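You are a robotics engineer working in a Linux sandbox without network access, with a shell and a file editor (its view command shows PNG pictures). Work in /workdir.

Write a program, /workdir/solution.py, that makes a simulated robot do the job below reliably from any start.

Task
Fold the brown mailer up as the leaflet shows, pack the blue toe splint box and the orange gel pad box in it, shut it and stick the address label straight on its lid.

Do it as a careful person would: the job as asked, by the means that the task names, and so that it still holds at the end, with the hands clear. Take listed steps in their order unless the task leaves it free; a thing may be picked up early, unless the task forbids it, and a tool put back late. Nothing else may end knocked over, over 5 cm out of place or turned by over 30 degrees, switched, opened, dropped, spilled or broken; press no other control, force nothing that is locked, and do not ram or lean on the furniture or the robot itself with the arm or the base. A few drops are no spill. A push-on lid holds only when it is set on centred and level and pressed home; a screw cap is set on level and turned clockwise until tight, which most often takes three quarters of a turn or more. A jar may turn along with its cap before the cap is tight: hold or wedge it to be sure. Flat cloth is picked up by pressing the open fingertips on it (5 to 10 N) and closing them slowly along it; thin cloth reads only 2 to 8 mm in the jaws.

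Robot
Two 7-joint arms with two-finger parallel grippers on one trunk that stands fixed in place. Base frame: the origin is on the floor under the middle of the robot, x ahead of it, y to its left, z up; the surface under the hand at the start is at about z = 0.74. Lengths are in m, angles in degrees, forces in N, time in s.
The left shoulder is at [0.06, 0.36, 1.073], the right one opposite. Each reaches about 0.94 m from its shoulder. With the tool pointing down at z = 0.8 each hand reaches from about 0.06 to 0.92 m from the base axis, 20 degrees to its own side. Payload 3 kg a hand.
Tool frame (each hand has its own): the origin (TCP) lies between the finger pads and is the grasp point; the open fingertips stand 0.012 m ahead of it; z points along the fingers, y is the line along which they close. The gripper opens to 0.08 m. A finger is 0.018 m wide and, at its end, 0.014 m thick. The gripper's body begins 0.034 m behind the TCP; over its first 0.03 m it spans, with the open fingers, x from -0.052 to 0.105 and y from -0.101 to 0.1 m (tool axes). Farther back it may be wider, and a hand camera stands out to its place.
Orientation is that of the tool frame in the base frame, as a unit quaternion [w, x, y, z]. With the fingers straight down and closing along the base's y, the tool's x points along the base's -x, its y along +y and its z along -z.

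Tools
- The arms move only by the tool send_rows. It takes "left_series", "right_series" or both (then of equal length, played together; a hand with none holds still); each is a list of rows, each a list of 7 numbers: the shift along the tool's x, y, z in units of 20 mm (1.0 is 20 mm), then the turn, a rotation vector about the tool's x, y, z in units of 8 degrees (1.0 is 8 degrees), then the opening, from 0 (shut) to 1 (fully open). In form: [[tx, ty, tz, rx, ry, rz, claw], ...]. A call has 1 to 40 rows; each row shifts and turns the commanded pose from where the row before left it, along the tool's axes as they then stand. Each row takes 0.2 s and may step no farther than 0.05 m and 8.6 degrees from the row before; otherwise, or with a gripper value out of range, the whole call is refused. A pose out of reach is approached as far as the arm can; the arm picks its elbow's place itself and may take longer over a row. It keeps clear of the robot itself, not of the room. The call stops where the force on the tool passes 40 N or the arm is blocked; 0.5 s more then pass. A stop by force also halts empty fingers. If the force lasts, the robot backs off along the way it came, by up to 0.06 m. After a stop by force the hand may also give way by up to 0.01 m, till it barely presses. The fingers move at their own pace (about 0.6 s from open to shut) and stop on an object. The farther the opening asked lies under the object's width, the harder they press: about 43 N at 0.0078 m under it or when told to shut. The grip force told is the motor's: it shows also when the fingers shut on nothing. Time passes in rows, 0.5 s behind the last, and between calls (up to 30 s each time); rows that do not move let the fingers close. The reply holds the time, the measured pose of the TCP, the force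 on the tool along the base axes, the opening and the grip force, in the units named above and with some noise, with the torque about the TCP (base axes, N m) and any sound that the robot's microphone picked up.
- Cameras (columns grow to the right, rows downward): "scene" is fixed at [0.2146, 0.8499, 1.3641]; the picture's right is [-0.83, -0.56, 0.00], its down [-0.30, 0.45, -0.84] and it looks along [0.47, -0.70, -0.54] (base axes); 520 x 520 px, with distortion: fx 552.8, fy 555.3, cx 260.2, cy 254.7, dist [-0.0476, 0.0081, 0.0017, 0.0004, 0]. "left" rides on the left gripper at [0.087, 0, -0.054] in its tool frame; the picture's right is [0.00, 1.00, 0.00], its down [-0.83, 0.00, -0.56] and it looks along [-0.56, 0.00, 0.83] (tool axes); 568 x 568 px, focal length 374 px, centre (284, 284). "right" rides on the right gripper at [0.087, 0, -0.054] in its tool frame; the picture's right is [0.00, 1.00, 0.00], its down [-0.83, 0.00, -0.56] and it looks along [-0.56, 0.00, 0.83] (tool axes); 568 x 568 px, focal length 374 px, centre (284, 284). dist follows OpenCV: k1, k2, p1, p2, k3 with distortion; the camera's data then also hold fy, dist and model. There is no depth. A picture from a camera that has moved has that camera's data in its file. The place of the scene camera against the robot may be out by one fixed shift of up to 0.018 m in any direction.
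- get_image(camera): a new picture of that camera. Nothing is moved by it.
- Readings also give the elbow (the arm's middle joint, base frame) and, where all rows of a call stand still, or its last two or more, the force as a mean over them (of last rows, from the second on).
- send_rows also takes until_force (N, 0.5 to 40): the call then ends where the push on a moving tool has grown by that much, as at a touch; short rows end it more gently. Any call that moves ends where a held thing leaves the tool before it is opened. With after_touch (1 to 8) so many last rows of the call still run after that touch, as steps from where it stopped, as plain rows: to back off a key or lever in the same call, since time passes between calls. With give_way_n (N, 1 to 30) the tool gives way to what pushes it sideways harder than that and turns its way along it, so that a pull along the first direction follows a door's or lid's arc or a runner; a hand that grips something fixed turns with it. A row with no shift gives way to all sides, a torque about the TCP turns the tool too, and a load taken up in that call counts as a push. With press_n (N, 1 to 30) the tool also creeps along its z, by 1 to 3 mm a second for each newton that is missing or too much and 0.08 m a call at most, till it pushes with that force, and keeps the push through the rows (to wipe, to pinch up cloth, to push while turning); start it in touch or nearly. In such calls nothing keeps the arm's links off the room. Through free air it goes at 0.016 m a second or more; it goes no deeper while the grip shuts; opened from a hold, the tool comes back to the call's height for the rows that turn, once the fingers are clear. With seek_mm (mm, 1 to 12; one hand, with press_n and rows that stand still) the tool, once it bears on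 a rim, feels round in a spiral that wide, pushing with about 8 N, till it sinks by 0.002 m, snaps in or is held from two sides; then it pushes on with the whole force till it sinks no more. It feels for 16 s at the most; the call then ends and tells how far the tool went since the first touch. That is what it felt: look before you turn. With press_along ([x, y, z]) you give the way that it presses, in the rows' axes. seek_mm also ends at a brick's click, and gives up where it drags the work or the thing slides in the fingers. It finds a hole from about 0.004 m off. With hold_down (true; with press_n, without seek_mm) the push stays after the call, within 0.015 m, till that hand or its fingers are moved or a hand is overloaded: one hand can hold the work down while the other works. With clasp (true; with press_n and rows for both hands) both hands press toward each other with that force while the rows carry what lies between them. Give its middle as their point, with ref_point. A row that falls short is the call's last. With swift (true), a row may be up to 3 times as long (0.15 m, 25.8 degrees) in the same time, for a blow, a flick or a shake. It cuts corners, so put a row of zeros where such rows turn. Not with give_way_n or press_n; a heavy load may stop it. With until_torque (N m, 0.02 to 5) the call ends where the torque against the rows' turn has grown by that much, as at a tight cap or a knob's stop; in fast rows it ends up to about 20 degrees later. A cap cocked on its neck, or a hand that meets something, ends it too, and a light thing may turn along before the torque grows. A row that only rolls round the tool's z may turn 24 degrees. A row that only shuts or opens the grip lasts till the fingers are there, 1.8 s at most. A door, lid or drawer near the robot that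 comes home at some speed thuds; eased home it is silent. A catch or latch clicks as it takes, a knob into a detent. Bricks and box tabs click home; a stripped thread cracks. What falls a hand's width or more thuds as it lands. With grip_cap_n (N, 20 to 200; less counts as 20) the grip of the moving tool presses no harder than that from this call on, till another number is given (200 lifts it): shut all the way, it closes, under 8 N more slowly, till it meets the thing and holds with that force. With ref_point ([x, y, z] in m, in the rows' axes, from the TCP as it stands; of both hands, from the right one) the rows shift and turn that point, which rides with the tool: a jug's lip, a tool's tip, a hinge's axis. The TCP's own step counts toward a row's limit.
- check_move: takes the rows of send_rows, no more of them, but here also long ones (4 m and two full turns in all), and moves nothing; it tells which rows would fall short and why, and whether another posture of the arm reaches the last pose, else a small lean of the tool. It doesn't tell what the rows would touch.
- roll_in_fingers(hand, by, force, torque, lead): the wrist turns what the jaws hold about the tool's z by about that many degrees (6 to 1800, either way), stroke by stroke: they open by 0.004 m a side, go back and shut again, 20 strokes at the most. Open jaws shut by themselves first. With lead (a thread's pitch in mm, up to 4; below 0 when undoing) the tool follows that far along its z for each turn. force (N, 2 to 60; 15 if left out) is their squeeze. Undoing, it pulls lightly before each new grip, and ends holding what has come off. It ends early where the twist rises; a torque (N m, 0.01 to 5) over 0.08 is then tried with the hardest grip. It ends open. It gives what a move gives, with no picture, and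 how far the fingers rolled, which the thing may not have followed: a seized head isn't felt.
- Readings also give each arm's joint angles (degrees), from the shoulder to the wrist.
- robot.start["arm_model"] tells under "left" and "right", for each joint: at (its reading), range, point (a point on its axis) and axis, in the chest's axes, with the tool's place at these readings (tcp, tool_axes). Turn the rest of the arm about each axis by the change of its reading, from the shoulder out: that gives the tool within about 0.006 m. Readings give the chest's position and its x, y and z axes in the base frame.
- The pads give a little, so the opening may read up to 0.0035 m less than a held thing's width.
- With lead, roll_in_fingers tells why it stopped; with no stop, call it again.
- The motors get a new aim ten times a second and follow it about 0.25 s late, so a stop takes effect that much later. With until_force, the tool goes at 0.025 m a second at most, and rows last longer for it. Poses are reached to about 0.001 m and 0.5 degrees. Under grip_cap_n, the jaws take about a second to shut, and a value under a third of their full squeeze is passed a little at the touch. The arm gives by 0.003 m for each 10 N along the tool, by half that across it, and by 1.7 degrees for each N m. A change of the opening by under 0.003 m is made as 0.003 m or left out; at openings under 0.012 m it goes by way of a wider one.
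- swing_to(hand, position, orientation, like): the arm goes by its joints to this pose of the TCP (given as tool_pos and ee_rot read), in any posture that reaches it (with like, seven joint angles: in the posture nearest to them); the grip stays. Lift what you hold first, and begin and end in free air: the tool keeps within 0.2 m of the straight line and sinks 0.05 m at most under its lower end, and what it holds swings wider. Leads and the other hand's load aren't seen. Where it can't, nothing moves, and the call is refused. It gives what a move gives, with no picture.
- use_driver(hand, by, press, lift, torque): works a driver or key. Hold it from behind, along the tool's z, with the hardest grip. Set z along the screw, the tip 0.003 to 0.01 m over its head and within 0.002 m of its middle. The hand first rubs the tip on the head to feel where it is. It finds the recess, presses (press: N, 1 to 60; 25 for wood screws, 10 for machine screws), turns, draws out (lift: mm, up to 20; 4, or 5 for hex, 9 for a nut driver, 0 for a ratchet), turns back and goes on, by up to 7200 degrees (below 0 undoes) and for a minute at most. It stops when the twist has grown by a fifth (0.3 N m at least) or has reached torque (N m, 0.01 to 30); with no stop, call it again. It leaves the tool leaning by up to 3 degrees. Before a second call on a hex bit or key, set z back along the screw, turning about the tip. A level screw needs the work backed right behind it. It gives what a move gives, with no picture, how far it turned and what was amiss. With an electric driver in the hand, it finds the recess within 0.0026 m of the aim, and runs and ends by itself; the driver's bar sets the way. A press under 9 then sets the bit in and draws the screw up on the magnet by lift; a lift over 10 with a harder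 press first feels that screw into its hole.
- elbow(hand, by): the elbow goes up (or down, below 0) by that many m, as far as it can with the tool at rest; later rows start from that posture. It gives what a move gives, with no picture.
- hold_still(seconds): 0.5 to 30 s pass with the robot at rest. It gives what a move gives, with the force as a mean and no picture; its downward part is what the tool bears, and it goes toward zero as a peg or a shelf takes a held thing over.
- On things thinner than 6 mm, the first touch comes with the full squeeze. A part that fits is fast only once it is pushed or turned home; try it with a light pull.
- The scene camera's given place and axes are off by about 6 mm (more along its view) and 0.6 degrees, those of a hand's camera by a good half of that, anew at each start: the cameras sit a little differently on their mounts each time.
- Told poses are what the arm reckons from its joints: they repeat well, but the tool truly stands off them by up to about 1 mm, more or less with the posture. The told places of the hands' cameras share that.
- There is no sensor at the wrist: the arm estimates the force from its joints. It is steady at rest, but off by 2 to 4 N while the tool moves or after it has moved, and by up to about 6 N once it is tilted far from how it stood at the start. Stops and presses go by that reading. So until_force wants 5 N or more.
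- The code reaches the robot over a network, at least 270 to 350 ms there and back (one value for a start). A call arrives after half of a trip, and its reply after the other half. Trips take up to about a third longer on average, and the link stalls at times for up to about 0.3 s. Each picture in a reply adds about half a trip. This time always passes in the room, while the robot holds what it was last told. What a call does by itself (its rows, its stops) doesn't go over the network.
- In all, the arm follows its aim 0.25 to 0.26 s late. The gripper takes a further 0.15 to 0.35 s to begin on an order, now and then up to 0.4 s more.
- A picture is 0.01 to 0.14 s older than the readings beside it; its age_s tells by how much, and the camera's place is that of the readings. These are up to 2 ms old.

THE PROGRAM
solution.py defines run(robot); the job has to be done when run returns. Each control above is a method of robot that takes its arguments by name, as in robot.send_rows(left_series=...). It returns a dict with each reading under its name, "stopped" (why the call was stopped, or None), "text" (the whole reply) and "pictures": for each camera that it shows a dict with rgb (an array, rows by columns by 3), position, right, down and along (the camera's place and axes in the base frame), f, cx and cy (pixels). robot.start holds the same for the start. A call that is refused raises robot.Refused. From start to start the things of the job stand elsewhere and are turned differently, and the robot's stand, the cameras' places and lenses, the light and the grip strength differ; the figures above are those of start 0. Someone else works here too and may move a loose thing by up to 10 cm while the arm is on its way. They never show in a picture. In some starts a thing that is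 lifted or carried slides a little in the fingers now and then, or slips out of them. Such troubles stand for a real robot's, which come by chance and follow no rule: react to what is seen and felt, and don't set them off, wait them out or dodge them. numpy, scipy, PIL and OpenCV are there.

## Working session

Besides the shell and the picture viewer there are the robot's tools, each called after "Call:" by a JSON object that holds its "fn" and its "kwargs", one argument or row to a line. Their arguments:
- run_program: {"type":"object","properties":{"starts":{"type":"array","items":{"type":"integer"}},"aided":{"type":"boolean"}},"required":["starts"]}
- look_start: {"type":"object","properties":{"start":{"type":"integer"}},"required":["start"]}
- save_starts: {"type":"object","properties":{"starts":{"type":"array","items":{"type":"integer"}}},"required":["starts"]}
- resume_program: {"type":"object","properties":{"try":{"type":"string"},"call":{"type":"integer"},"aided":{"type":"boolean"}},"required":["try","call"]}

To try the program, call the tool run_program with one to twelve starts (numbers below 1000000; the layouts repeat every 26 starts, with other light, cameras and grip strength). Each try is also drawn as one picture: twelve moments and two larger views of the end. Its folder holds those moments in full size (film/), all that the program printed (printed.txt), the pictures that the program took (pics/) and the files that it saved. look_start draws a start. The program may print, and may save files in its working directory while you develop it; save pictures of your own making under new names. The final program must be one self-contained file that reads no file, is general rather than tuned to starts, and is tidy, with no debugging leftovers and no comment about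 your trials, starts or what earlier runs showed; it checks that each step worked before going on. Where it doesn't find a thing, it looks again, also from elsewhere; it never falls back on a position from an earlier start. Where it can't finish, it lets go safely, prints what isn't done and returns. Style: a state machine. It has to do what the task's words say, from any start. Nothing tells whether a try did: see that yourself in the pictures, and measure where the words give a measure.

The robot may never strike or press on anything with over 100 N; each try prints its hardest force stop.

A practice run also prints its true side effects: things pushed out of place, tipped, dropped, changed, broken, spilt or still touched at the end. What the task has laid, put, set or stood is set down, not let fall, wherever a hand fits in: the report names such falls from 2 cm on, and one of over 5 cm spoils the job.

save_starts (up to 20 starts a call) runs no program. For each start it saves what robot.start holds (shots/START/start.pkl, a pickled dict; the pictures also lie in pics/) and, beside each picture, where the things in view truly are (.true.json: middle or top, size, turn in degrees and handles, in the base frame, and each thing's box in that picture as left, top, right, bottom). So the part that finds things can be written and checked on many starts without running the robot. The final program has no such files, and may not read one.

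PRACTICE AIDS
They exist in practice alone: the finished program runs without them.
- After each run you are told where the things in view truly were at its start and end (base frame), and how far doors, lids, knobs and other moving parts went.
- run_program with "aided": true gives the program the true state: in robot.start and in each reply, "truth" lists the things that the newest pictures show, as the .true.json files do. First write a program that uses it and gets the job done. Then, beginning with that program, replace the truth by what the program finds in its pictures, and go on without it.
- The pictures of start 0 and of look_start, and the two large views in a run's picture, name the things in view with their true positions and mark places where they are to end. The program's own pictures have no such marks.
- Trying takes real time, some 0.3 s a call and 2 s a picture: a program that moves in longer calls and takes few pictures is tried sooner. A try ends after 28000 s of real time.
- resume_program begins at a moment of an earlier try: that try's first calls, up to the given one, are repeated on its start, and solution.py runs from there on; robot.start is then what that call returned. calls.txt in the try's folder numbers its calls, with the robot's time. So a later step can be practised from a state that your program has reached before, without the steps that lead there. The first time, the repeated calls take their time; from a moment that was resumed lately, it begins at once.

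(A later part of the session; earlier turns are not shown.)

```bash
cd /workdir && cat src/4_job.py
```

```text
# ---------------------------------------------------------------- the job

class State(Enum):
    SURVEY = 'find the things'
    CLEAR = 'move the two boxes out of the way'
    WINGS = 'crease the wings of the lid'
    TUCK = 'crease the tuck flap'
    BACK_WALL = 'raise the back wall'
    FRONT_WALL = 'raise the front wall'
    LEFT_EARS = 'fold the left ears in'
    RIGHT_EARS = 'fold the right ears in'
    RIGHT_WALL = 'roll the right wall in'
    LEFT_WALL = 'roll the left wall in'
    PACK_BLUE = 'pack the toe splint box'
    PACK_ORANGE = 'pack the gel pad box'
    SHUT = 'shut the lid'
    LABEL = 'stick the label on'
    DONE = 'done'


TRIES = 4


def other(hand):
    return HANDS[hand == 'left']


def require(condition, trouble):
    if not condition:
        raise Setback(trouble)


class Job:
    """Each state looks, acts and checks, and returns the next one. After a Setback the hands
    are drawn clear and the state begins anew."""

    def __init__(self, robot):
        self.arms = Arms(robot)
        self.eyes = Eyes(self.arms)
        self.state, self.tries = State.SURVEY, 0
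        self.table = self.mailer = None
        self.holder = None          # the hand that pinches a wall of the mailer
        self.taken_at = None        # the pose at which the left hand took the box that it carries

    def run(self):
        while self.state is not State.DONE and self.tries < TRIES:
            try:
                self.step()
            except (Setback, self.arms.robot.Refused) as trouble:
                print('Could not %s: %s.' % (self.state.value, trouble))
                self.tries += 1
                self.draw_clear()
        states = list(State)
        undone = [state.value for state in states[states.index(self.state):-1]]
        print('Not done: %s.' % '; '.join(undone) if undone else 'The mailer is packed, shut and labelled.')

    def step(self):
        if self.tries and self.table:
            self.watch()
        self.state, self.tries = getattr(self, self.state.name.lower())(), 0

    def draw_clear(self):
        """Sets down what is carried, opens the fingers and draws both hands back and up."""
        arms, self.holder = self.arms, None
        arms.bearing.clear()
        for hand in sorted(HANDS, key=lambda h: -arms.aim[h].height):
            try:
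                if hand == 'left' and self.taken_at:
                    self.put_down(self.taken_at, self.headroom())
                arms.aim[hand] = arms.measured(hand)
                arms.grip(hand, max(arms.opening(hand), 30), grip_cap_n=200)
                back = arms.aim[hand].backed(60 if arms.aim[hand].height < 200 else 0)
                arms.move(hand, [back, back.raised(max(0, 200 - back.height)).but(lean=(0, 0))], 12)
            except (Setback, arms.robot.Refused) as trouble:
                print('The %s hand is not clear: %s.' % (hand, trouble))

    # ------------------------------------------------------------ looking

    def views_from(self, height=250, **poses):
        self.arms.travel(height, **poses)
        return self.eyes.views(list(poses))

    def scan(self):
        """Four views of the whole table, from other places at each new try."""
        dx, dy = 0.05 * ray(130 * self.tries) * bool(self.tries)
        return [view for x, left, right, spin in ((0.45, 0.35, -0.2, 0), (0.6, 0.33, -0.15, 60)) for view in
                self.views_from(left=overhead(np.array([x + dx, left + dy]), 270, spin=spin),
                                right=overhead(np.array([x + dx, right + dy]), 270, spin=-spin))]

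    def look(self, views, fresh=None):
        """Updates the mailer from the views; fresh holds the angles expected of hinges that have just been folded."""
        found = track_mailer(views, {**self.mailer, **(fresh or {})}, list(fresh or ()))
        require(found, 'the mailer is not in sight')
        self.mailer = found

    def watch(self, fresh=None):
        """Looks at the mailer with both hands, if need be a second time from farther apart."""
        middle = frame_of(self.mailer).at(0, PIVOT)
        views = self.views_from(**{hand: lookout(hand, middle) for hand in HANDS})
        try:
            self.look(views, fresh)
        except Setback:
            self.look(views + self.scan(), fresh)

    def confirm(self, hand):
        """Makes sure, with this hand's camera, that nobody has moved the mailer."""
        found = track_mailer(self.eyes.views([hand]), self.mailer, [])
        require(found, 'the mailer is not in sight')
        if np.hypot(found['x'] - self.mailer['x'], found['y'] - self.mailer['y']) > 10 or \
                abs(found['yaw'] - self.mailer['yaw']) > 4:
            self.mailer = found
            raise Setback('the mailer has moved')

    def require_angle(self, hinge, low, high):
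        name = hinge if isinstance(hinge, str) else hinge[0]
        require(low <= self.mailer[hinge] <= high, 'the %s stands at %.0f degrees' % (name, self.mailer[hinge]))

    def headroom(self):
        """A height at which the fingertips pass over the mailer and the feeder."""
        return max(100, (np.vstack(MAILER.solids(self.mailer))[:, 2].max() - TABLE) * 1000 + 45)

    def survey(self):
        views = self.scan()
        mailer = search(MAILER, views, [view.brown for view in views], {'x': 620, 'y': 60, 'yaw': 0}, 264, 180, 12)
        middle = frame_of(mailer).at(0, PIVOT)
        across = self.views_from(**{hand: lookout(hand, middle, 0.14) for hand in HANDS})
        behind = self.views_from(200, **{hand: overhead(np.array([0.68, middle[1] + 0.15 * sense]), 200, spin=-150 * sense)
                                         for hand, sense in OUTWARD.items()})
        every = views + across + behind
        masks = [view.brown for view in every]
        mailer, _ = fit(MAILER, every, masks, mailer, ROUGH, (24, 12))
        self.mailer, share = fit(MAILER, every, masks, mailer, ROUGH, (12, 6, 4, 3), self.eyes.mount)
        require(share > 0.7, 'the mailer is not in sight')
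        edge = table_edge(views[:2] + across, 0, np.arange(0.3, 0.56, 0.001), np.arange(-0.4, 0.5, 0.004))
        require(edge, "the table's front edge is not in sight")
        left = table_edge(views[2:3], 1, np.arange(0.5, 0.95, 0.002), np.arange(edge + 0.03, edge + 0.6, 0.004))
        require(left, "the table's left edge is not in sight")
        table = Table(edge, left)
        table.things = {name: find_good(views[::2], name, table.bounds) or find_good(every, name, table.bounds)
                        for name in GOODS}
        table.things['feeder'] = find_feeder(views[1::2], table.bounds)
        for name, state in table.things.items():
            require(state, 'the %s box is not in sight' % name)
        table.choose_lane()
        self.table = table
        return State.CLEAR

    # ------------------------------------------------------------ the two boxes

    def find(self, name):
        """Hovers over a box till it is seen right below the left hand."""
        things, bounds = self.table.things, self.table.bounds
        for _ in range(4):
            before = things[name]
            views = self.views_from(self.headroom(), left=grasp_pose(before, 80).raised(111))
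            found = find_good(views, name, bounds) or find_good(self.scan(), name, bounds)
            require(found, 'the %s box is not in sight' % name)
            things[name] = found
            if np.hypot(found['x'] - before['x'], found['y'] - before['y']) < 25:
                return
        raise Setback('the %s box does not keep its place' % name)

    def pick(self, name):
        arms, state = self.arms, self.table.things[name]
        room = min(clearance(other, size, border(state, GOODS[name])).min() for other, size in self.table.others(name))
        grasp = grasp_pose(state, 76 if room > 35 else 62)
        arms.travel(0, left=grasp.raised(35))
        found = find_good(self.eyes.views(['left']), name, self.table.bounds)
        require(found and np.hypot(found['x'] - state['x'], found['y'] - state['y']) < 15, 'the %s box has moved' % name)
        arms.feel('left', grasp)
        arms.grip('left', 0, grip_cap_n=20)
        require(abs(arms.opening('left') + 1.5 - GOODS[name][1]) < 4, 'the %s box is not in the fingers' % name)
        self.taken_at = arms.aim['left']
        self.carry(name, self.taken_at.raised(30))

    def carry(self, name, keys, step=20):
        self.arms.move('left', keys, step)
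        if self.arms.opening('left') < GOODS[name][1] - 8:
            self.taken_at = None
            raise Setback('the %s box slipped out of the fingers' % name)

    def put_down(self, pose, height):
        arms, self.taken_at = self.arms, None
        arms.travel(height, left=pose.but(gap=0).raised(12))
        arms.move('left', pose.but(gap=0), 4, until_force=8)
        arms.grip('left', 66, grip_cap_n=200)
        arms.lift('left', 40)

    def clear(self):
        table = self.table
        for name in sorted(GOODS, key=lambda name: -table.things[name]['y']):
            if table.in_the_way(name, table.things[name]) > -15:
                self.find(name)
            if table.in_the_way(name, table.things[name]) > 0:
                spot = table.parking(name, self.mailer)
                self.pick(name)
                self.carry(name, grasp_pose(spot, 0).raised(30))
                table.things[name] = spot
                self.put_down(grasp_pose(spot, 0), 0)
                self.find(name)
                require(table.in_the_way(name, table.things[name]) < 15, 'the %s box is still in the way' % name)
        return State.WINGS

    # ------------------------------------------------------------ the flat blank

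    def place(self, goal, slack=1):
        """Drags the blank to goal and returns its frame there."""
        for _ in range(12):
            frame = frame_of(self.mailer, goal.side)
            off = [*(goal.centre - frame.centre)[:2] * 1000, wrap(goal.yaw - frame.yaw)]
            if (np.abs(off) < slack * np.array([3.5, 10, 1.5])).all():
                return frame
            self.drag(*self.table.plan_drag(self.mailer, goal))
        raise Setback('the mailer does not come to its place')

    def drag(self, end, hand, u):
        """One stroke toward end, with the open fingers pressed on the card while the other hand watches."""
        arms, watcher = self.arms, other(hand)
        frames = glide(frame_of(self.mailer), end, 6, 1.8, PIVOT)
        frames = [frame for frame in frames if abs(frame.yaw - frames[0].yaw) < 101]
        spots, way = np.array([frame.at(u, 0) for frame in frames]), frames[-1].yaw - frames[0].yaw
        first = frames[0].pose((u, 0, 9), 90 if 'back' in self.mailer else 0, gap=78)
        outermost = max([*spots, frames[-1].at(0, PIVOT)], key=lambda spot: spot[1] * OUTWARD[watcher])
        near = np.linalg.norm(arms.aim[hand].tip - first.tip) < 0.06
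        arms.travel(30 if near else self.headroom(), **{
            hand: first.but(spin=wrap(first.spin, SPIN_MID[hand] - way / 2, 180)),
            watcher: lookout(watcher, (frames[-1].at(0, PIVOT)[0], outermost[1]))})
        arms.press(hand, 21, 6)
        if not near:
            self.confirm(watcher)
        pressed, last = arms.aim[hand], spots[-1] - spots[-2]
        spots[-1] += 0.0025 * last / (np.linalg.norm(last) + 1e-4)        # the arm and the pads give a little
        arms.move(hand, [pressed.but(tip=spot + UP * pressed.height / 1000,
                                     spin=pressed.spin + 1.06 * (frame.yaw - frames[0].yaw))
                         for spot, frame in zip(spots[1:], frames[1:])])
        self.mailer.update(state_of(frames[-1]))
        arms.lift(hand, 30)
        self.look(self.eyes.views([watcher]))

    def pin(self, hand, pose, force):
        """Holds the blank down with one hand and checks its place with the other."""
        watcher = other(hand)
        self.arms.travel(self.headroom(), **{hand: pose, watcher: lookout(watcher, frame_of(self.mailer).at(0, PIVOT))})
        self.arms.press(hand, force, 6)
        self.confirm(watcher)

    def crease(self, hand, pose_at, length, deep, seconds):
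        """Gets under an overhanging flap and bends it to deep, so that it springs back to about upright."""
        arms, outside = self.arms, pose_at(-16, length + 12)
        arms.travel(self.headroom(), **{hand: outside.raised(32)})
        arms.feel(hand, outside)
        arms.move(hand, pose_at(-16), 12)
        arms.move(hand, arc(pose_at, -16, deep))
        arms.wait(seconds)
        arms.move(hand, arc(pose_at, deep, 60))
        arms.lift(other(hand), 30)

    def wings(self):
        for side in (1, -1):
            if self.mailer.get(('wing', side), 0) < 79:
                frame = self.place(self.table.station(155, 90, side), 1.6)
                worker, holder = hands_of(frame)
                self.pin(holder, frame.pose((-30, 113, 11), 180, (-15, 0), 44), 22)
                self.crease(worker, lambda angle, radius=44: flap_pose(frame, (82, 192), 0, angle, radius),
                            51, 148 + 5 * self.tries, 5 + 5 * self.tries)
                self.watch({('wing', side): 86})
        for side in (1, -1):
            self.require_angle(('wing', side), 79, 100)
        return State.TUCK

    def tuck(self):
        frame = self.place(self.table.station(32, 0, -1))

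        def pose_at(angle, radius=None):
            u, usual = np.interp(angle, (10, 70), (71, 32)), np.interp(angle, (-16, 10), (48, 44))
            return flap_pose(frame, (u, 227), 90, angle, radius or usual)
        self.pin('right', frame.pose((-20, 144, 12), -90, (0, -24), 50), 22)
        self.crease('left', pose_at, 55, 160, 10 + 8 * self.tries)
        self.watch({'tuck': 98})
        self.require_angle('tuck', 75, 115)
        return State.BACK_WALL

    def back_wall(self):
        """Led by the tuck flap, the lid and the back wall first rise as one. A push along them then bends
        the lid back, and the lid pushes the wall over far enough to stay upright."""
        arms, frame = self.arms, self.place(self.table.station(32, 0, -1), 3)

        def straight(*keys):
            arms.move('left', [tuck_pinch(frame, span * ray(rise), slope) for rise, span, slope in keys], 12)

        def bent(*keys):
            arms.move('left', [tuck_pinch(frame, BACK_SPAN * ray(wall) + LID_SPAN * ray(lid), slope)
                               for wall, lid, slope in keys], 6)
        self.pin('right', frame.pose((-25, -22, 12), -90, (0, -22), 80), 22)
        wall = self.mailer.get('back', 0)
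        lid = wall + self.mailer.get('lid', 0)
        pinch = tuck_pinch(frame, BACK_SPAN * ray(wall) + LID_SPAN * ray(lid), min(lid + self.mailer['tuck'], 90), 42)
        arms.travel(self.headroom(), left=pinch.backed(50))
        arms.move('left', pinch, 12)
        self.pinch('left', 'the tuck flap', CARD)
        if wall - lid < 25:
            straight(*[key for key in ((7, 171, 90), (15, 171, 92), (25, 171, 95), (35, 171, 98), (48, 171, 95),
                                       (60, 171, 100), (72, 171, 98), (84, 171, 92)) if key[0] > wall])
            arms.wait(2)
            straight((72, 171, 80), (60, 171, 70), (48, 171, 60), (35, 171, 52), (22, 171, 46))
            for span in (163, 159, 155, 151):
                straight((22, span, 46))
            bent((66, 3, 55), (78, 14, 66))
        bent((90, 25, 70), (105, 33, 70), (120, 40, 68), (135, 44, 65), (145, 46, 65), (155, 46, 65))
        arms.wait(20 + 3 * self.tries)
        bent((135, 42, 65), (115, 36, 68), (100, 31, 72), (88, 27, 78))
        arms.grip('left', 36)
        arms.move('left', arms.aim['left'].backed(50))
        arms.lift('right', 20)
        self.mailer.update({('back ear', side): -24 for side in (1, -1)})
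        self.watch({'back': 83, 'lid': -57, 'tuck': 49})
        self.require_angle('back', 68, 100)
        return State.FRONT_WALL

    def front_wall(self):
        arms, frame = self.arms, self.place(self.table.station(32, 0, -1), 3)

        def pose_at(angle, radius=48):
            return flap_pose(frame, (72, -56.5), -90, angle, radius, np.interp(angle, (0, 40, 90, 132), (25, 30, 40, 42)))
        self.pin('left', frame.pose((-58, 4, 10), -90, gap=80), 18)
        self.crease('right', pose_at, 60, 139, 28)
        self.watch({'front': 79})
        self.require_angle('front', 62, 100)
        return State.LEFT_EARS

    # ------------------------------------------------------------ the ends

    def pinch(self, hand, what, thickness):
        self.arms.send({hand: [self.arms.aim[hand].but(gap=0)] * 3})
        require(abs(self.arms.opening(hand) - thickness) < 0.3 * thickness + 0.7, what + ' is not in the fingers')

    def let_go(self):
        hand, self.holder = self.holder, None
        self.arms.grip(hand, 34)
        self.arms.move(hand, self.arms.aim[hand].backed(60), 20)

    def hold(self, goal):
        """Pinches the front wall with the holding hand of goal, and slides the mailer there by it."""
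        arms, frame = self.arms, frame_of(self.mailer, goal.side)
        hand, watcher = hands_of(goal)
        if self.holder != hand:
            pinch = frame.shifted(front_pinch(frame, 34), v=-3)
            arms.travel(100 if self.holder else self.headroom(), **{hand: pinch.backed(45)})
            if not self.holder:
                self.confirm(watcher)
            arms.move(hand, [pinch, front_pinch(frame, 34)], 15)
            self.pinch(hand, 'the front wall', CARD)
            if self.holder:
                self.let_go()
            self.holder, self.mailer['front'] = hand, 90
        goal = Frame(goal.centre, wrap(goal.yaw, frame.yaw), goal.side)
        if np.linalg.norm(goal.centre - frame.centre) > 0.005 or abs(goal.yaw - frame.yaw) > 2:
            arms.move(hand, [front_pinch(step) for step in glide(frame, goal, 15, 6)[1:]])
            require(arms.opening(hand) > CARD / 2, 'the front wall slipped out of the fingers')
            self.mailer.update(state_of(goal))
        return frame_of(self.mailer, goal.side)

    def turn_beside(self, frame, camera):
        """Takes the working hand out beside the mailer, where it has room to turn its camera this way."""
        arms, hand = self.arms, hands_of(frame)[1]
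        now, beside = arms.aim[hand], frame.pose((215, 10, 100), camera, gap=arms.aim[hand].gap)
        arms.move(hand, [now.raised(max(0, 80 - now.height)), beside.but(spin=now.spin)])
        arms.travel(0, **{hand: beside})

    def inspect(self, frame, fresh):
        """Looks at the held mailer with the working hand."""
        self.turn_beside(frame, 0)
        self.look(self.views_from(0, **{hands_of(frame)[1]: frame.pose((150, 30, 190), 0, gap=80)}), fresh)
        self.mailer.update(state_of(frame))

    def fold_ears(self, side):
        arms, frame = self.arms, self.hold(self.table.station(25, -90, side))
        hand = hands_of(frame)[1]
        for ear, camera, lean, away in (('front ear', -90, 6, (0, 0, 50)), ('back ear', 180, 44, (50, 0, 30))):
            sweep = [frame.pose(point, camera, (lean, 0)) for point in EAR_SWEEPS[ear]]
            self.turn_beside(frame, camera)
            arms.travel(0, **{hand: frame.shifted(sweep[0], 40, 0, 20)})
            arms.move(hand, sweep[0], 15)
            arms.move(hand, sweep[1:], 9)
            arms.wait(5 + 5 * self.tries)
            arms.move(hand, sweep[6:3:-1] + [frame.shifted(sweep[4], *away)], 12)
        self.inspect(frame, {('front ear', side): 88, ('back ear', side): 78})
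        for ear in EAR_SWEEPS:
            self.require_angle((ear, side), 50, 180)

    def left_ears(self):
        self.fold_ears(-1)
        return State.RIGHT_EARS

    def right_ears(self):
        self.fold_ears(1)
        return State.RIGHT_WALL

    def roll_wall(self, side, first):
        arms, frame = self.arms, self.hold(self.table.station(25, -90, side))
        hand = hands_of(frame)[1]
        under, up, over, down = roll_paths(frame)
        self.turn_beside(frame, -90)
        arms.travel(0, **{hand: under[0]})
        arms.feel(hand, under[1])
        arms.move(hand, under[2], 12)
        arms.move(hand, up)
        arms.move(hand, over, 6)
        arms.move(hand, down, 6, 5)
        latched = self.latch(hand, frame, first)
        arms.move(hand, [wall_pose(frame, 78, 32), wall_pose(frame, 78, 90)], 12)
        self.inspect(frame, {(panel, side): 90 for panel in ('outer', 'top', 'inner')})
        require(latched, 'the tabs of the wall did not click home')
        self.require_angle(('outer', side), 75, 105)

    def latch(self, hand, frame, first):
        """Squeezes the double wall and bears down on it, by turns with open and with shut fingers, till it clicks."""
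        arms, idle = self.arms, self.arms.force(hand)[2]
        arms.heard = ''

        def clicked():
            return 'click' in arms.heard

        def bear(limit):
            for _ in range(14):
                if not clicked() and arms.force(hand)[2] - idle <= limit:
                    arms.move(hand, arms.aim[hand].raised(-2))
            for _ in range(3):
                arms.wait(2)
                if clicked():
                    break
        for attempt in range(4):
            arms.move(hand, wall_pose(frame, 73, 28), 6)
            arms.grip(hand, 0)
            arms.wait(8 if first and not attempt else 2)
            if (attempt + first) % 2:
                arms.grip(hand, 34)
                arms.move(hand, [wall_pose(frame, 90, 26), wall_pose(frame, 90, 16)], 3)
                bear(30)
                arms.move(hand, wall_pose(frame, 86, 26), 6)
            else:
                arms.grip(hand, 0, grip_cap_n=20)
                bear(27)
                arms.move(hand, wall_pose(frame, 90, 28, 0), 6)
                arms.grip(hand, 34, grip_cap_n=200)
                if clicked():
                    arms.move(hand, [wall_pose(frame, 80, 26), wall_pose(frame, 80, 12)], 4)
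                    arms.wait(2)
            if clicked():
                return True
        return False

    def right_wall(self):
        self.roll_wall(1, True)
        return State.LEFT_WALL

    def left_wall(self):
        self.roll_wall(-1, False)
        self.mailer['back'] = 90
        return State.PACK_BLUE

    # ------------------------------------------------------------ packing, shutting and labelling

    def bring(self, goal):
        """Slides the folded mailer to goal, unless it is there, and returns its frame."""
        frame = frame_of(self.mailer)
        if self.holder or np.linalg.norm(goal.centre - frame.centre) > 0.015 or abs(wrap(goal.yaw - frame.yaw)) > 8:
            self.arms.travel(0, left=lookout('left', goal.at(0, PIVOT)))
            self.hold(goal.sided(-1))
            self.let_go()
            self.watch({'lid': self.mailer['lid']})
        return frame_of(self.mailer, goal.side)

    def packed(self, name, frame, under):
        """Whether the box is seen lying in the mailer."""
        x, y, _ = frame.at(0, 0)
        views = self.views_from(self.headroom(), left=frame.pose((30, -10, 200), 180, gap=80))
        return bool(find_good(views, name, (x - 0.04, x + 0.04, y - 0.05, y + 0.05), under))

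    def pack(self, name, under):
        """Lays a box in the mailer, on the height under. It comes in from the side, below the open lid."""
        arms, frame = self.arms, self.bring(self.table.station(90, -90))
        if self.tries and self.packed(name, frame, under):
            return
        self.find(name)
        self.pick(name)

        def pose(u, v, w, lean=0):
            return frame.pose((u, v, w), 180, (0, lean))
        u, v, _ = frame.of(arms.aim['left'].tip)
        self.carry(name, [pose(min(u, -230), v, 42), pose(-210, -35, 45)])
        self.confirm('right')
        self.carry(name, [pose(-180, -35, 95), pose(-20, -35, 95, -4), pose(0, 2, 85, -8)])
        arms.move('left', pose(0, 2, max(27, under + 12), -8), 6)
        self.taken_at = None
        arms.grip('left', GOODS[name][1] + 5.5, grip_cap_n=200)
        arms.move('left', [arms.aim['left'].backed(60), pose(-20, -35, 100).but(gap=60)], 15)
        require(self.packed(name, frame, under), 'the %s box is not in the mailer' % name)

    def pack_blue(self):
        self.pack('blue', CARD)
        return State.PACK_ORANGE

    def pack_orange(self):
        self.pack('orange', CARD + GOODS['blue'][2])
        return State.SHUT

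    def shut(self):
        """While the right hand holds the mailer, the left raises the lid and bends the tuck flap
        between its fingers, so that the flap goes in behind the front wall."""
        arms, frame = self.arms, self.bring(self.table.station(125, 0, -1))
        arms.travel(110, right=side_pinch(frame, 24).raised(30))
        self.confirm('left')
        arms.move('right', side_pinch(frame, 24), 12)
        self.pinch('right', 'the side wall', 9)
        behind = straddle_pose(frame, 27, 44)
        arms.travel(0, left=frame.shifted(behind, v=130).but(lean=(0, 0)).raised(40))
        arms.move('left', [frame.shifted(behind, v=130), frame.shifted(behind, v=40)])
        arms.move('left', [straddle_pose(frame, *key) for key in (
            (27, 44), (42, 52), (58, 57), (72, 62), (84, 72), (90, 88), (92, 104), (94, 126))], 8)
        arms.wait(5 + 5 * self.tries)
        arms.grip('right', 20)
        arms.move('right', [arms.aim['right'].backed(30), arms.aim['right'].backed(150)], 25)
        arms.travel(0, right=lookout('right', frame.centre, 0.28))
        arms.move('left', [straddle_pose(frame, *key) for key in (
            (110, 126), (124, 126), (136, 126), (146, 124), (152, 122), (156, 118))], 5)
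        arms.move('left', [lid_pose(frame, *key) for key in ((157, -18, 64), (164, -6, 66), (172, 4, 66), (180, 8, 66))], 4)
        arms.move('left', arms.aim['left'].raised(-6), 2)
        arms.wait(10)
        arms.move('left', arms.aim['left'].raised(30), 5)
        self.mailer.update({('wing', side): 90 for side in (1, -1)})
        self.watch({'lid': 90, 'tuck': 90})
        self.require_angle('lid', 84, 100)
        return State.LABEL

    def find_label(self):
        table = self.table
        for back, spin in ((0.03, 0), (0.05, 40), (0.05, -40)):
            spot = frame_of(table.things['feeder']).at(0, -LABEL_OUT)
            views = self.views_from(200, right=overhead(spot, 200, back, spin))
            table.things['feeder'] = find_feeder(views, table.bounds) or find_feeder(self.scan()[1::2], table.bounds)
            require(table.things['feeder'], 'the feeder is not in sight')
            label = find_label(views, table.things['feeder'])
            if label:
                return frame_of(label)
        raise Setback('there is no label on the feeder')

    def take_label(self):
        """Pinches the label's free end. The hand leans to one side first and swings round to it from there.
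        Returns the side that its camera is on, and by how much it stands askew to the label."""
        arms, label = self.arms, self.find_label()
        for skew, (sense, camera) in itertools.product((0, 15, -15, 30, -30), ((-1, 0), (1, 180), (-1, 180), (1, 0))):
            def pose(v, w, gap=30, swing=0, lean=60):
                return tab_pose(Frame(label.at(0, -28), label.yaw + skew), v, w, camera, gap, swing, lean)
            way = [pose(-42, 150, swing=90 * sense, lean=0)] + [pose(-42, 150, swing=a * sense) for a in range(90, -1, -15)]
            path = arms.routes('right', way[0], 170)[0]
            for key in way[1:] + [pose(-32, 70), pose(-5, 65)]:
                path += between(path[-1], key.but(spin=wrap(key.spin, path[-1].spin)))
            if arms.reaches('right', path):
                break
        else:
            raise Setback('the label is out of reach')
        arms.travel(170, right=way[0])
        arms.move('right', way[1:])
        arms.move('right', pose(-32, 70), 12)
        arms.feel('right', pose(-5, 65))
        arms.move('right', [pose(0, 84, 0)] * 4, 4)
        arms.move('right', [pose(-2, 95, 0), pose(-12, 120, 0)], 4)
        arms.move('right', [key.but(gap=0) for key in way[::-1]])
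        require(arms.opening('right') > 0.15, 'the label is not in the fingers')
        return camera, skew

    def label(self):
        """Lays the label's far end on the lid, holds it there with the left hand, lets go and dabs it down."""
        arms, frame = self.arms, frame_of(self.mailer)
        arms.travel(200, left=lookout('left', frame.centre))
        camera, skew = self.take_label()

        def pose(v, w, gap=0, lean=60):
            return tab_pose(Frame(frame.at(0, -23), frame.yaw + skew), v, w, camera, gap, lean=lean)

        def dab(v, w):
            return frame.pose((0, v, w), 90, (0, 25), 0, (9, 0, 0))
        arms.travel(170, right=pose(7, 170, lean=0))
        self.confirm('left')
        arms.travel(0, left=dab(130, 150))
        arms.move('right', pose(7, 150))
        arms.move('right', pose(7, 108), 10)
        arms.move('right', [pose(7, 99), pose(3, 89), pose(-0.5, 79)], 3)
        arms.move('left', [dab(60, 90), dab(30, 70)], 15)
        arms.press('left', 12, 6)
        arms.move('right', [pose(v, 79, 24) for v in (-0.5, -6, -12, -26)], 3)
        arms.move('right', [pose(-51, 85, 24), pose(-101, 150, 24)])
        arms.lift('left', 15)
        for v in range(32, -41, -12):
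            arms.move('left', dab(v, 70), 10)
            arms.press('left', 12, 7)
            arms.lift('left', 14)
        self.watch()
        return State.DONE


def run(robot):
    Job(robot).run()
```

```bash
cd /workdir && cat src/3_plan.py
```

```text
# ---------------------------------------------------------------- room on the table

PIVOT = 50                  # v of the middle of the flat blank
# Seen from the point of the front edge at which the mailer is worked on (mm):
FEEDER_BAN = [(0, -385), (45, -385), (60, -300), (170, -300), (250, -255), (290, -150), (300, 0), (0, 0)]
GOODS_BAN = [(-50, 350), (0, 350), (140, 335), (330, 235), (420, 100), (420, -400), (-50, -400)]


def clearance(state, size, points):
    """How far (mm) the points are from an oblong thing."""
    beyond = abs(frame_of(state).of(points)[..., :2]) - np.array(size[:2]) / 2
    return np.linalg.norm(np.maximum(beyond, 0), axis=-1) + np.minimum(beyond.max(-1), 0)


def border(state, size):
    frame, corners = frame_of(state), np.array(oblong(-0.5, 0.5, -0.5, 0.5)) * size[:2]
    return np.array([frame.at(*(a + (b - a) * k)) for a, b in zip(corners, np.roll(corners, 1, 0)) for k in (0, 0.5)])


def depth_in(polygon, origin, points):
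    """How deep (mm) the points reach into a polygon that is given from origin."""
    return max(cv2.pointPolygonTest(np.float32(polygon), point, True)
               for point in ((points[:, :2] - origin) * 1000).tolist())


def glide(start, goal, step, swing, pivot=0):
    """Frames from start to goal, at most step mm and swing degrees apart, turning about (0, pivot)."""
    a, b = start.at(0, pivot)[:2], goal.at(0, pivot)[:2]
    count = 2 + int(max(np.linalg.norm(b - a) * 1000 / step, abs(goal.yaw - start.yaw) / swing))
    return [Frame(point - pivot / 1000 * ray(yaw + 90), yaw, start.side)
            for point, yaw in zip(np.linspace(a, b, count), np.linspace(start.yaw, goal.yaw, count))]


class Table:
    """The table's edges, the things on it and the lane (a y) in which the mailer is worked on."""

    def __init__(self, edge, left):
        self.edge, self.left = edge, left
        self.bounds = edge, edge + 0.55, -0.7, left
        self.things = {}
        self.lane = None

    def others(self, name=None):
        return [(state, GOODS.get(other, FEEDER_SIZE)) for other, state in self.things.items() if other != name]

    def choose_lane(self):
        feeder = border(state_of(Frame(frame_of(self.things['feeder']).at(0, -15), self.things['feeder']['yaw'])),
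                        (FEEDER_SIZE[0], FEEDER_SIZE[1] + 30))
        self.lane = min(np.arange(0.1, 0.245, 0.01), key=lambda y: max(0, depth_in(FEEDER_BAN, (self.edge, y), feeder)))

    def station(self, depth, yaw, side=1):
        return Frame((self.edge + depth / 1000, self.lane), yaw, side)

    def in_the_way(self, name, state):
        return depth_in(GOODS_BAN, (self.edge, self.lane), border(state, GOODS[name]))

    def parking(self, name, mailer):
        """The nearest place for a box that leaves the mailer room to turn."""
        own, blank = self.things[name], MAILER.footprint(mailer)

        def cost(state):
            rim = border(state, GOODS[name])
            reach = np.linalg.norm(frame_of(state).centre[:2] - SHOULDER['left']) * 1000
            faults = [self.in_the_way(name, state) + 10, 30 - clearance(state, GOODS[name], blank).min(),
                      25 - (rim[:, 0].min() - self.edge) * 1000, 25 - (self.left - rim[:, 1].max()) * 1000,
                      (rim[:, 0].max() - self.edge) * 1000 - 420, 370 - reach, reach - 720]
            faults += [60 - clearance(other, size, rim).min() for other, size in self.others(name)]
            return 30 * np.maximum(faults, 0).sum() + np.hypot(state['x'] - own['x'], state['y'] - own['y'])
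        return min(({'x': x, 'y': y, 'yaw': yaw} for yaw in (own['yaw'], 0)
                    for x in self.edge * 1000 + np.arange(55, 400, 20)
                    for y in np.arange(self.left * 1000 - 55, self.lane * 1000 + 150, -20)), key=cost)

    def drag_risk(self, frames, rim):
        """How much a drag along these frames crowds the other things, and the best hand and u to press at."""
        points = np.array([frame.centre + rim @ frame.axes.T / 1000 for frame in frames])
        faults = [25 - clearance(state, size, points).min(1) for state, size in self.others()]
        faults += [(points[..., 0].max(1) - self.edge) * 1000 - 400,
                   [25 - (frame.at(0, PIVOT)[0] - self.edge) * 1000 for frame in frames]]
        grips = []
        for u, hand in itertools.product((124, -124), HANDS):
            spots = np.array([frame.at(u, 0) for frame in frames])
            reach = np.linalg.norm(spots[:, :2] - SHOULDER[hand], axis=1) * 1000
            awkward = [62 - (spots[:, 0] - self.edge) * 1000, 330 - reach, reach - 760,
                       125 - clearance(self.things['feeder'], FEEDER_SIZE, spots)]
            grips.append((np.maximum(awkward, 0).sum() + reach.max() / 5000, hand, u))
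        risk, hand, u = min(grips)
        return np.maximum(faults, 0).sum() + risk, hand, u

    def plan_drag(self, mailer, goal):
        """The first leg of the cheapest way to the goal, directly or by way of a turning place: its end, hand and u."""
        start = frame_of(mailer)
        rim = start.of(MAILER.footprint(mailer))[::3]

        def leg(a, b):
            frames = glide(a, b, 20, 6, PIVOT)
            risk, hand, u = self.drag_risk(frames, rim)
            return 10 + len(frames) + risk, b, hand, u
        ends = [Frame(goal.centre, start.yaw + wrap(goal.yaw - start.yaw, middle)) for middle in (-180, 180)]
        plans = [leg(start, end) for end in ends]
        if min(plan[0] - abs(plan[1].yaw - start.yaw) / 6 for plan in plans) > 25:
            for end, share, depth, aside in itertools.product(ends, (0, 0.3, 0.7, 1), (100, 145, 190), (-60, 0, 60)):
                yaw = start.yaw + (end.yaw - start.yaw) * share
                via = Frame(self.station(depth, 0).at(0, aside)[:2] - PIVOT / 1000 * ray(yaw + 90), yaw)
                cost, *first = leg(start, via)
                plans.append((cost + leg(via, end)[0], *first))
        return min(plans, key=lambda plan: plan[0])[1:]


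# ---------------------------------------------------------------- poses of the hands at the work

TIP_EDGE = (-9, 0, 0)       # the edge of the shut fingertips that faces away from the camera
BACK_SPAN, LID_SPAN = 61.4, 109.1
BACK_HINGE, LID_HINGE = np.array([56.5, 1.5]), np.array([57.3, 62.9])       # (v, w), the latter on the raised wall

# Paths of the shut fingers (u, v, w) that sweep an ear into the box.
EAR_SWEEPS = {'front ear': [(132, -90, 30), (141, -61, 29), (139, -45, 28), (127, -31, 26),
                            (112, -22, 25), (95, -18, 25), (82, -23, 25), (73, -28, 25)],
              'back ear': [(144, 108, 22), (136, 84, 22), (135, 58, 22), (128, 38, 22),
                           (111, 25, 22), (92, 22, 22), (82, 27, 22), (76, 34, 22)]}


def hands_of(frame):
    """The hand that holds the mailer and the one that works at its +u end, with the front wall toward the robot."""
    return HANDS[::frame.side]


def flap_pose(frame, hinge, out, angle, radius, lean=25):
    """The shut fingers against the underside of a flap that points from hinge (u, v) toward out when it is flat."""
    reach, rise = radius * ray(angle) + CARD / 2 * ray(angle - 90)
    return frame.pose((*(hinge + reach * ray(out)), CARD / 2 + rise), out, lean * ray(out), 0, TIP_EDGE)


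def tuck_pinch(frame, end, slope, gap=0):
    """The pinch on the tuck flap, which rises at slope from the lid's end (v, w from the foot of the back wall)."""
    return frame.pose((0, *(BACK_HINGE + end + 19 * ray(slope))), 0, (0, 90 - slope), gap)


def front_pinch(frame, gap=0):
    return frame.pose((-60, -58.8, 32), 180, (-22, -4), gap)


def side_pinch(frame, gap=0):
    return frame.pose((-89.8, -29, 47), -90, (0, -42), gap)


def roll_paths(frame):
    """Poses that get under a side flap, raise it and tip its inner wall over with the back of a finger,
    and draw that wall down into the box with a finger's pad."""
    def back(u, v, w):
        gap, lean, twist = (np.interp(w, (10, 70), ends) for ends in ((20, 50), (28, 35), (-16, 0)))
        return frame.pose((u, v, w), twist - 90, lean * ray(twist), gap, (0, gap / 2 + 14.5, 0))

    def raised(angle):
        reach, rise = np.interp(angle, (50, 90), (117, 108)) * ray(angle) + CARD / 2 * ray(angle - 90)
        return back(93.2 + reach, np.interp(angle, (25, 75), (-45, -8)), CARD / 2 + rise)
    under = [back(234, -45, 20), back(234, -45, -12), back(213, -45, -12)]
    over = [back(94.7 + reach, -8, 62.6 + rise) for reach, rise in (46 * ray(angle) for angle in (102, 114, 126))]
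    down = [frame.pose((u, -6, w), -90, (lean, 0), gap, (0, gap / 2, 0)) for u, w, lean, gap in (
        (64, 90, 33, 48), (61, 78, 28, 48), (59, 66, 22, 47), (58, 53, 14, 46), (60, 42, 7, 43), (66, 33, 2, 38),
        (73, 28, 0, 34))]
    return under, arc(raised, -6, 90, 6), over, down


def wall_pose(frame, u, w, gap=34):
    """The fingers astride a side wall, the pad of the inner one at u."""
    return frame.pose((u + gap / 2, -2, w), -90, gap=gap)


def lid_pose(frame, slope, lean, gap):
    """One finger on the outside of the lid, which stands at slope (0 open, 180 shut), and the other ahead of it."""
    rear = LID_HINGE + 66 * ray(slope) + CARD / 2 * ray(slope - 90)
    return frame.pose((10, *(rear + gap / 2 * ray(180 - lean))), 0, (0, lean), gap)


def straddle_pose(frame, slope, bend):
    """One finger on the lid and the other on the tuck flap, which they keep bent."""
    rear = 66 * ray(slope) + CARD / 2 * ray(slope - 90)
    front = LID_SPAN * ray(slope) + 34 * ray(slope + bend) + CARD / 2 * ray(slope + bend - 90)
    lean = min(58, wrap(180 - np.degrees(np.arctan2(*(front - rear)[::-1]))))
    gap = min(68, np.linalg.norm(front - rear))
    return frame.pose((10, *(LID_HINGE + front - gap / 2 * ray(180 - lean))), 0, (0, lean), gap)


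def grasp_pose(state, gap):
    pose = frame_of(state).pose((0, 0, 9), 180, gap=gap)
    return pose.but(spin=wrap(pose.spin, -45, 180))


def tab_pose(frame, v, w, camera, gap=0, swing=0, lean=60):
    """The hand leaning toward -v, with the tip of its lower finger at (0, v, w)."""
    return Frame(frame.at(0, v), frame.yaw + swing).pose((0, *((0, w) + gap / 2 * ray(lean))), camera, (0, -lean), gap)


def lookout(hand, spot, away=0.22):
    """A pose from which the hand's camera looks across spot from its own side."""
    return Pose((np.clip(spot[0], 0.48, 0.62), spot[1] + OUTWARD[hand] * away, TABLE + 0.27), -90 * OUTWARD[hand], gap=80)


def overhead(spot, height, back=0.0, spin=0):
    """A pose above spot, drawn back toward the side of the camera."""
    return Pose((*(spot[:2] - back * ray(spin)), TABLE + height / 1000), spin, gap=80)
```

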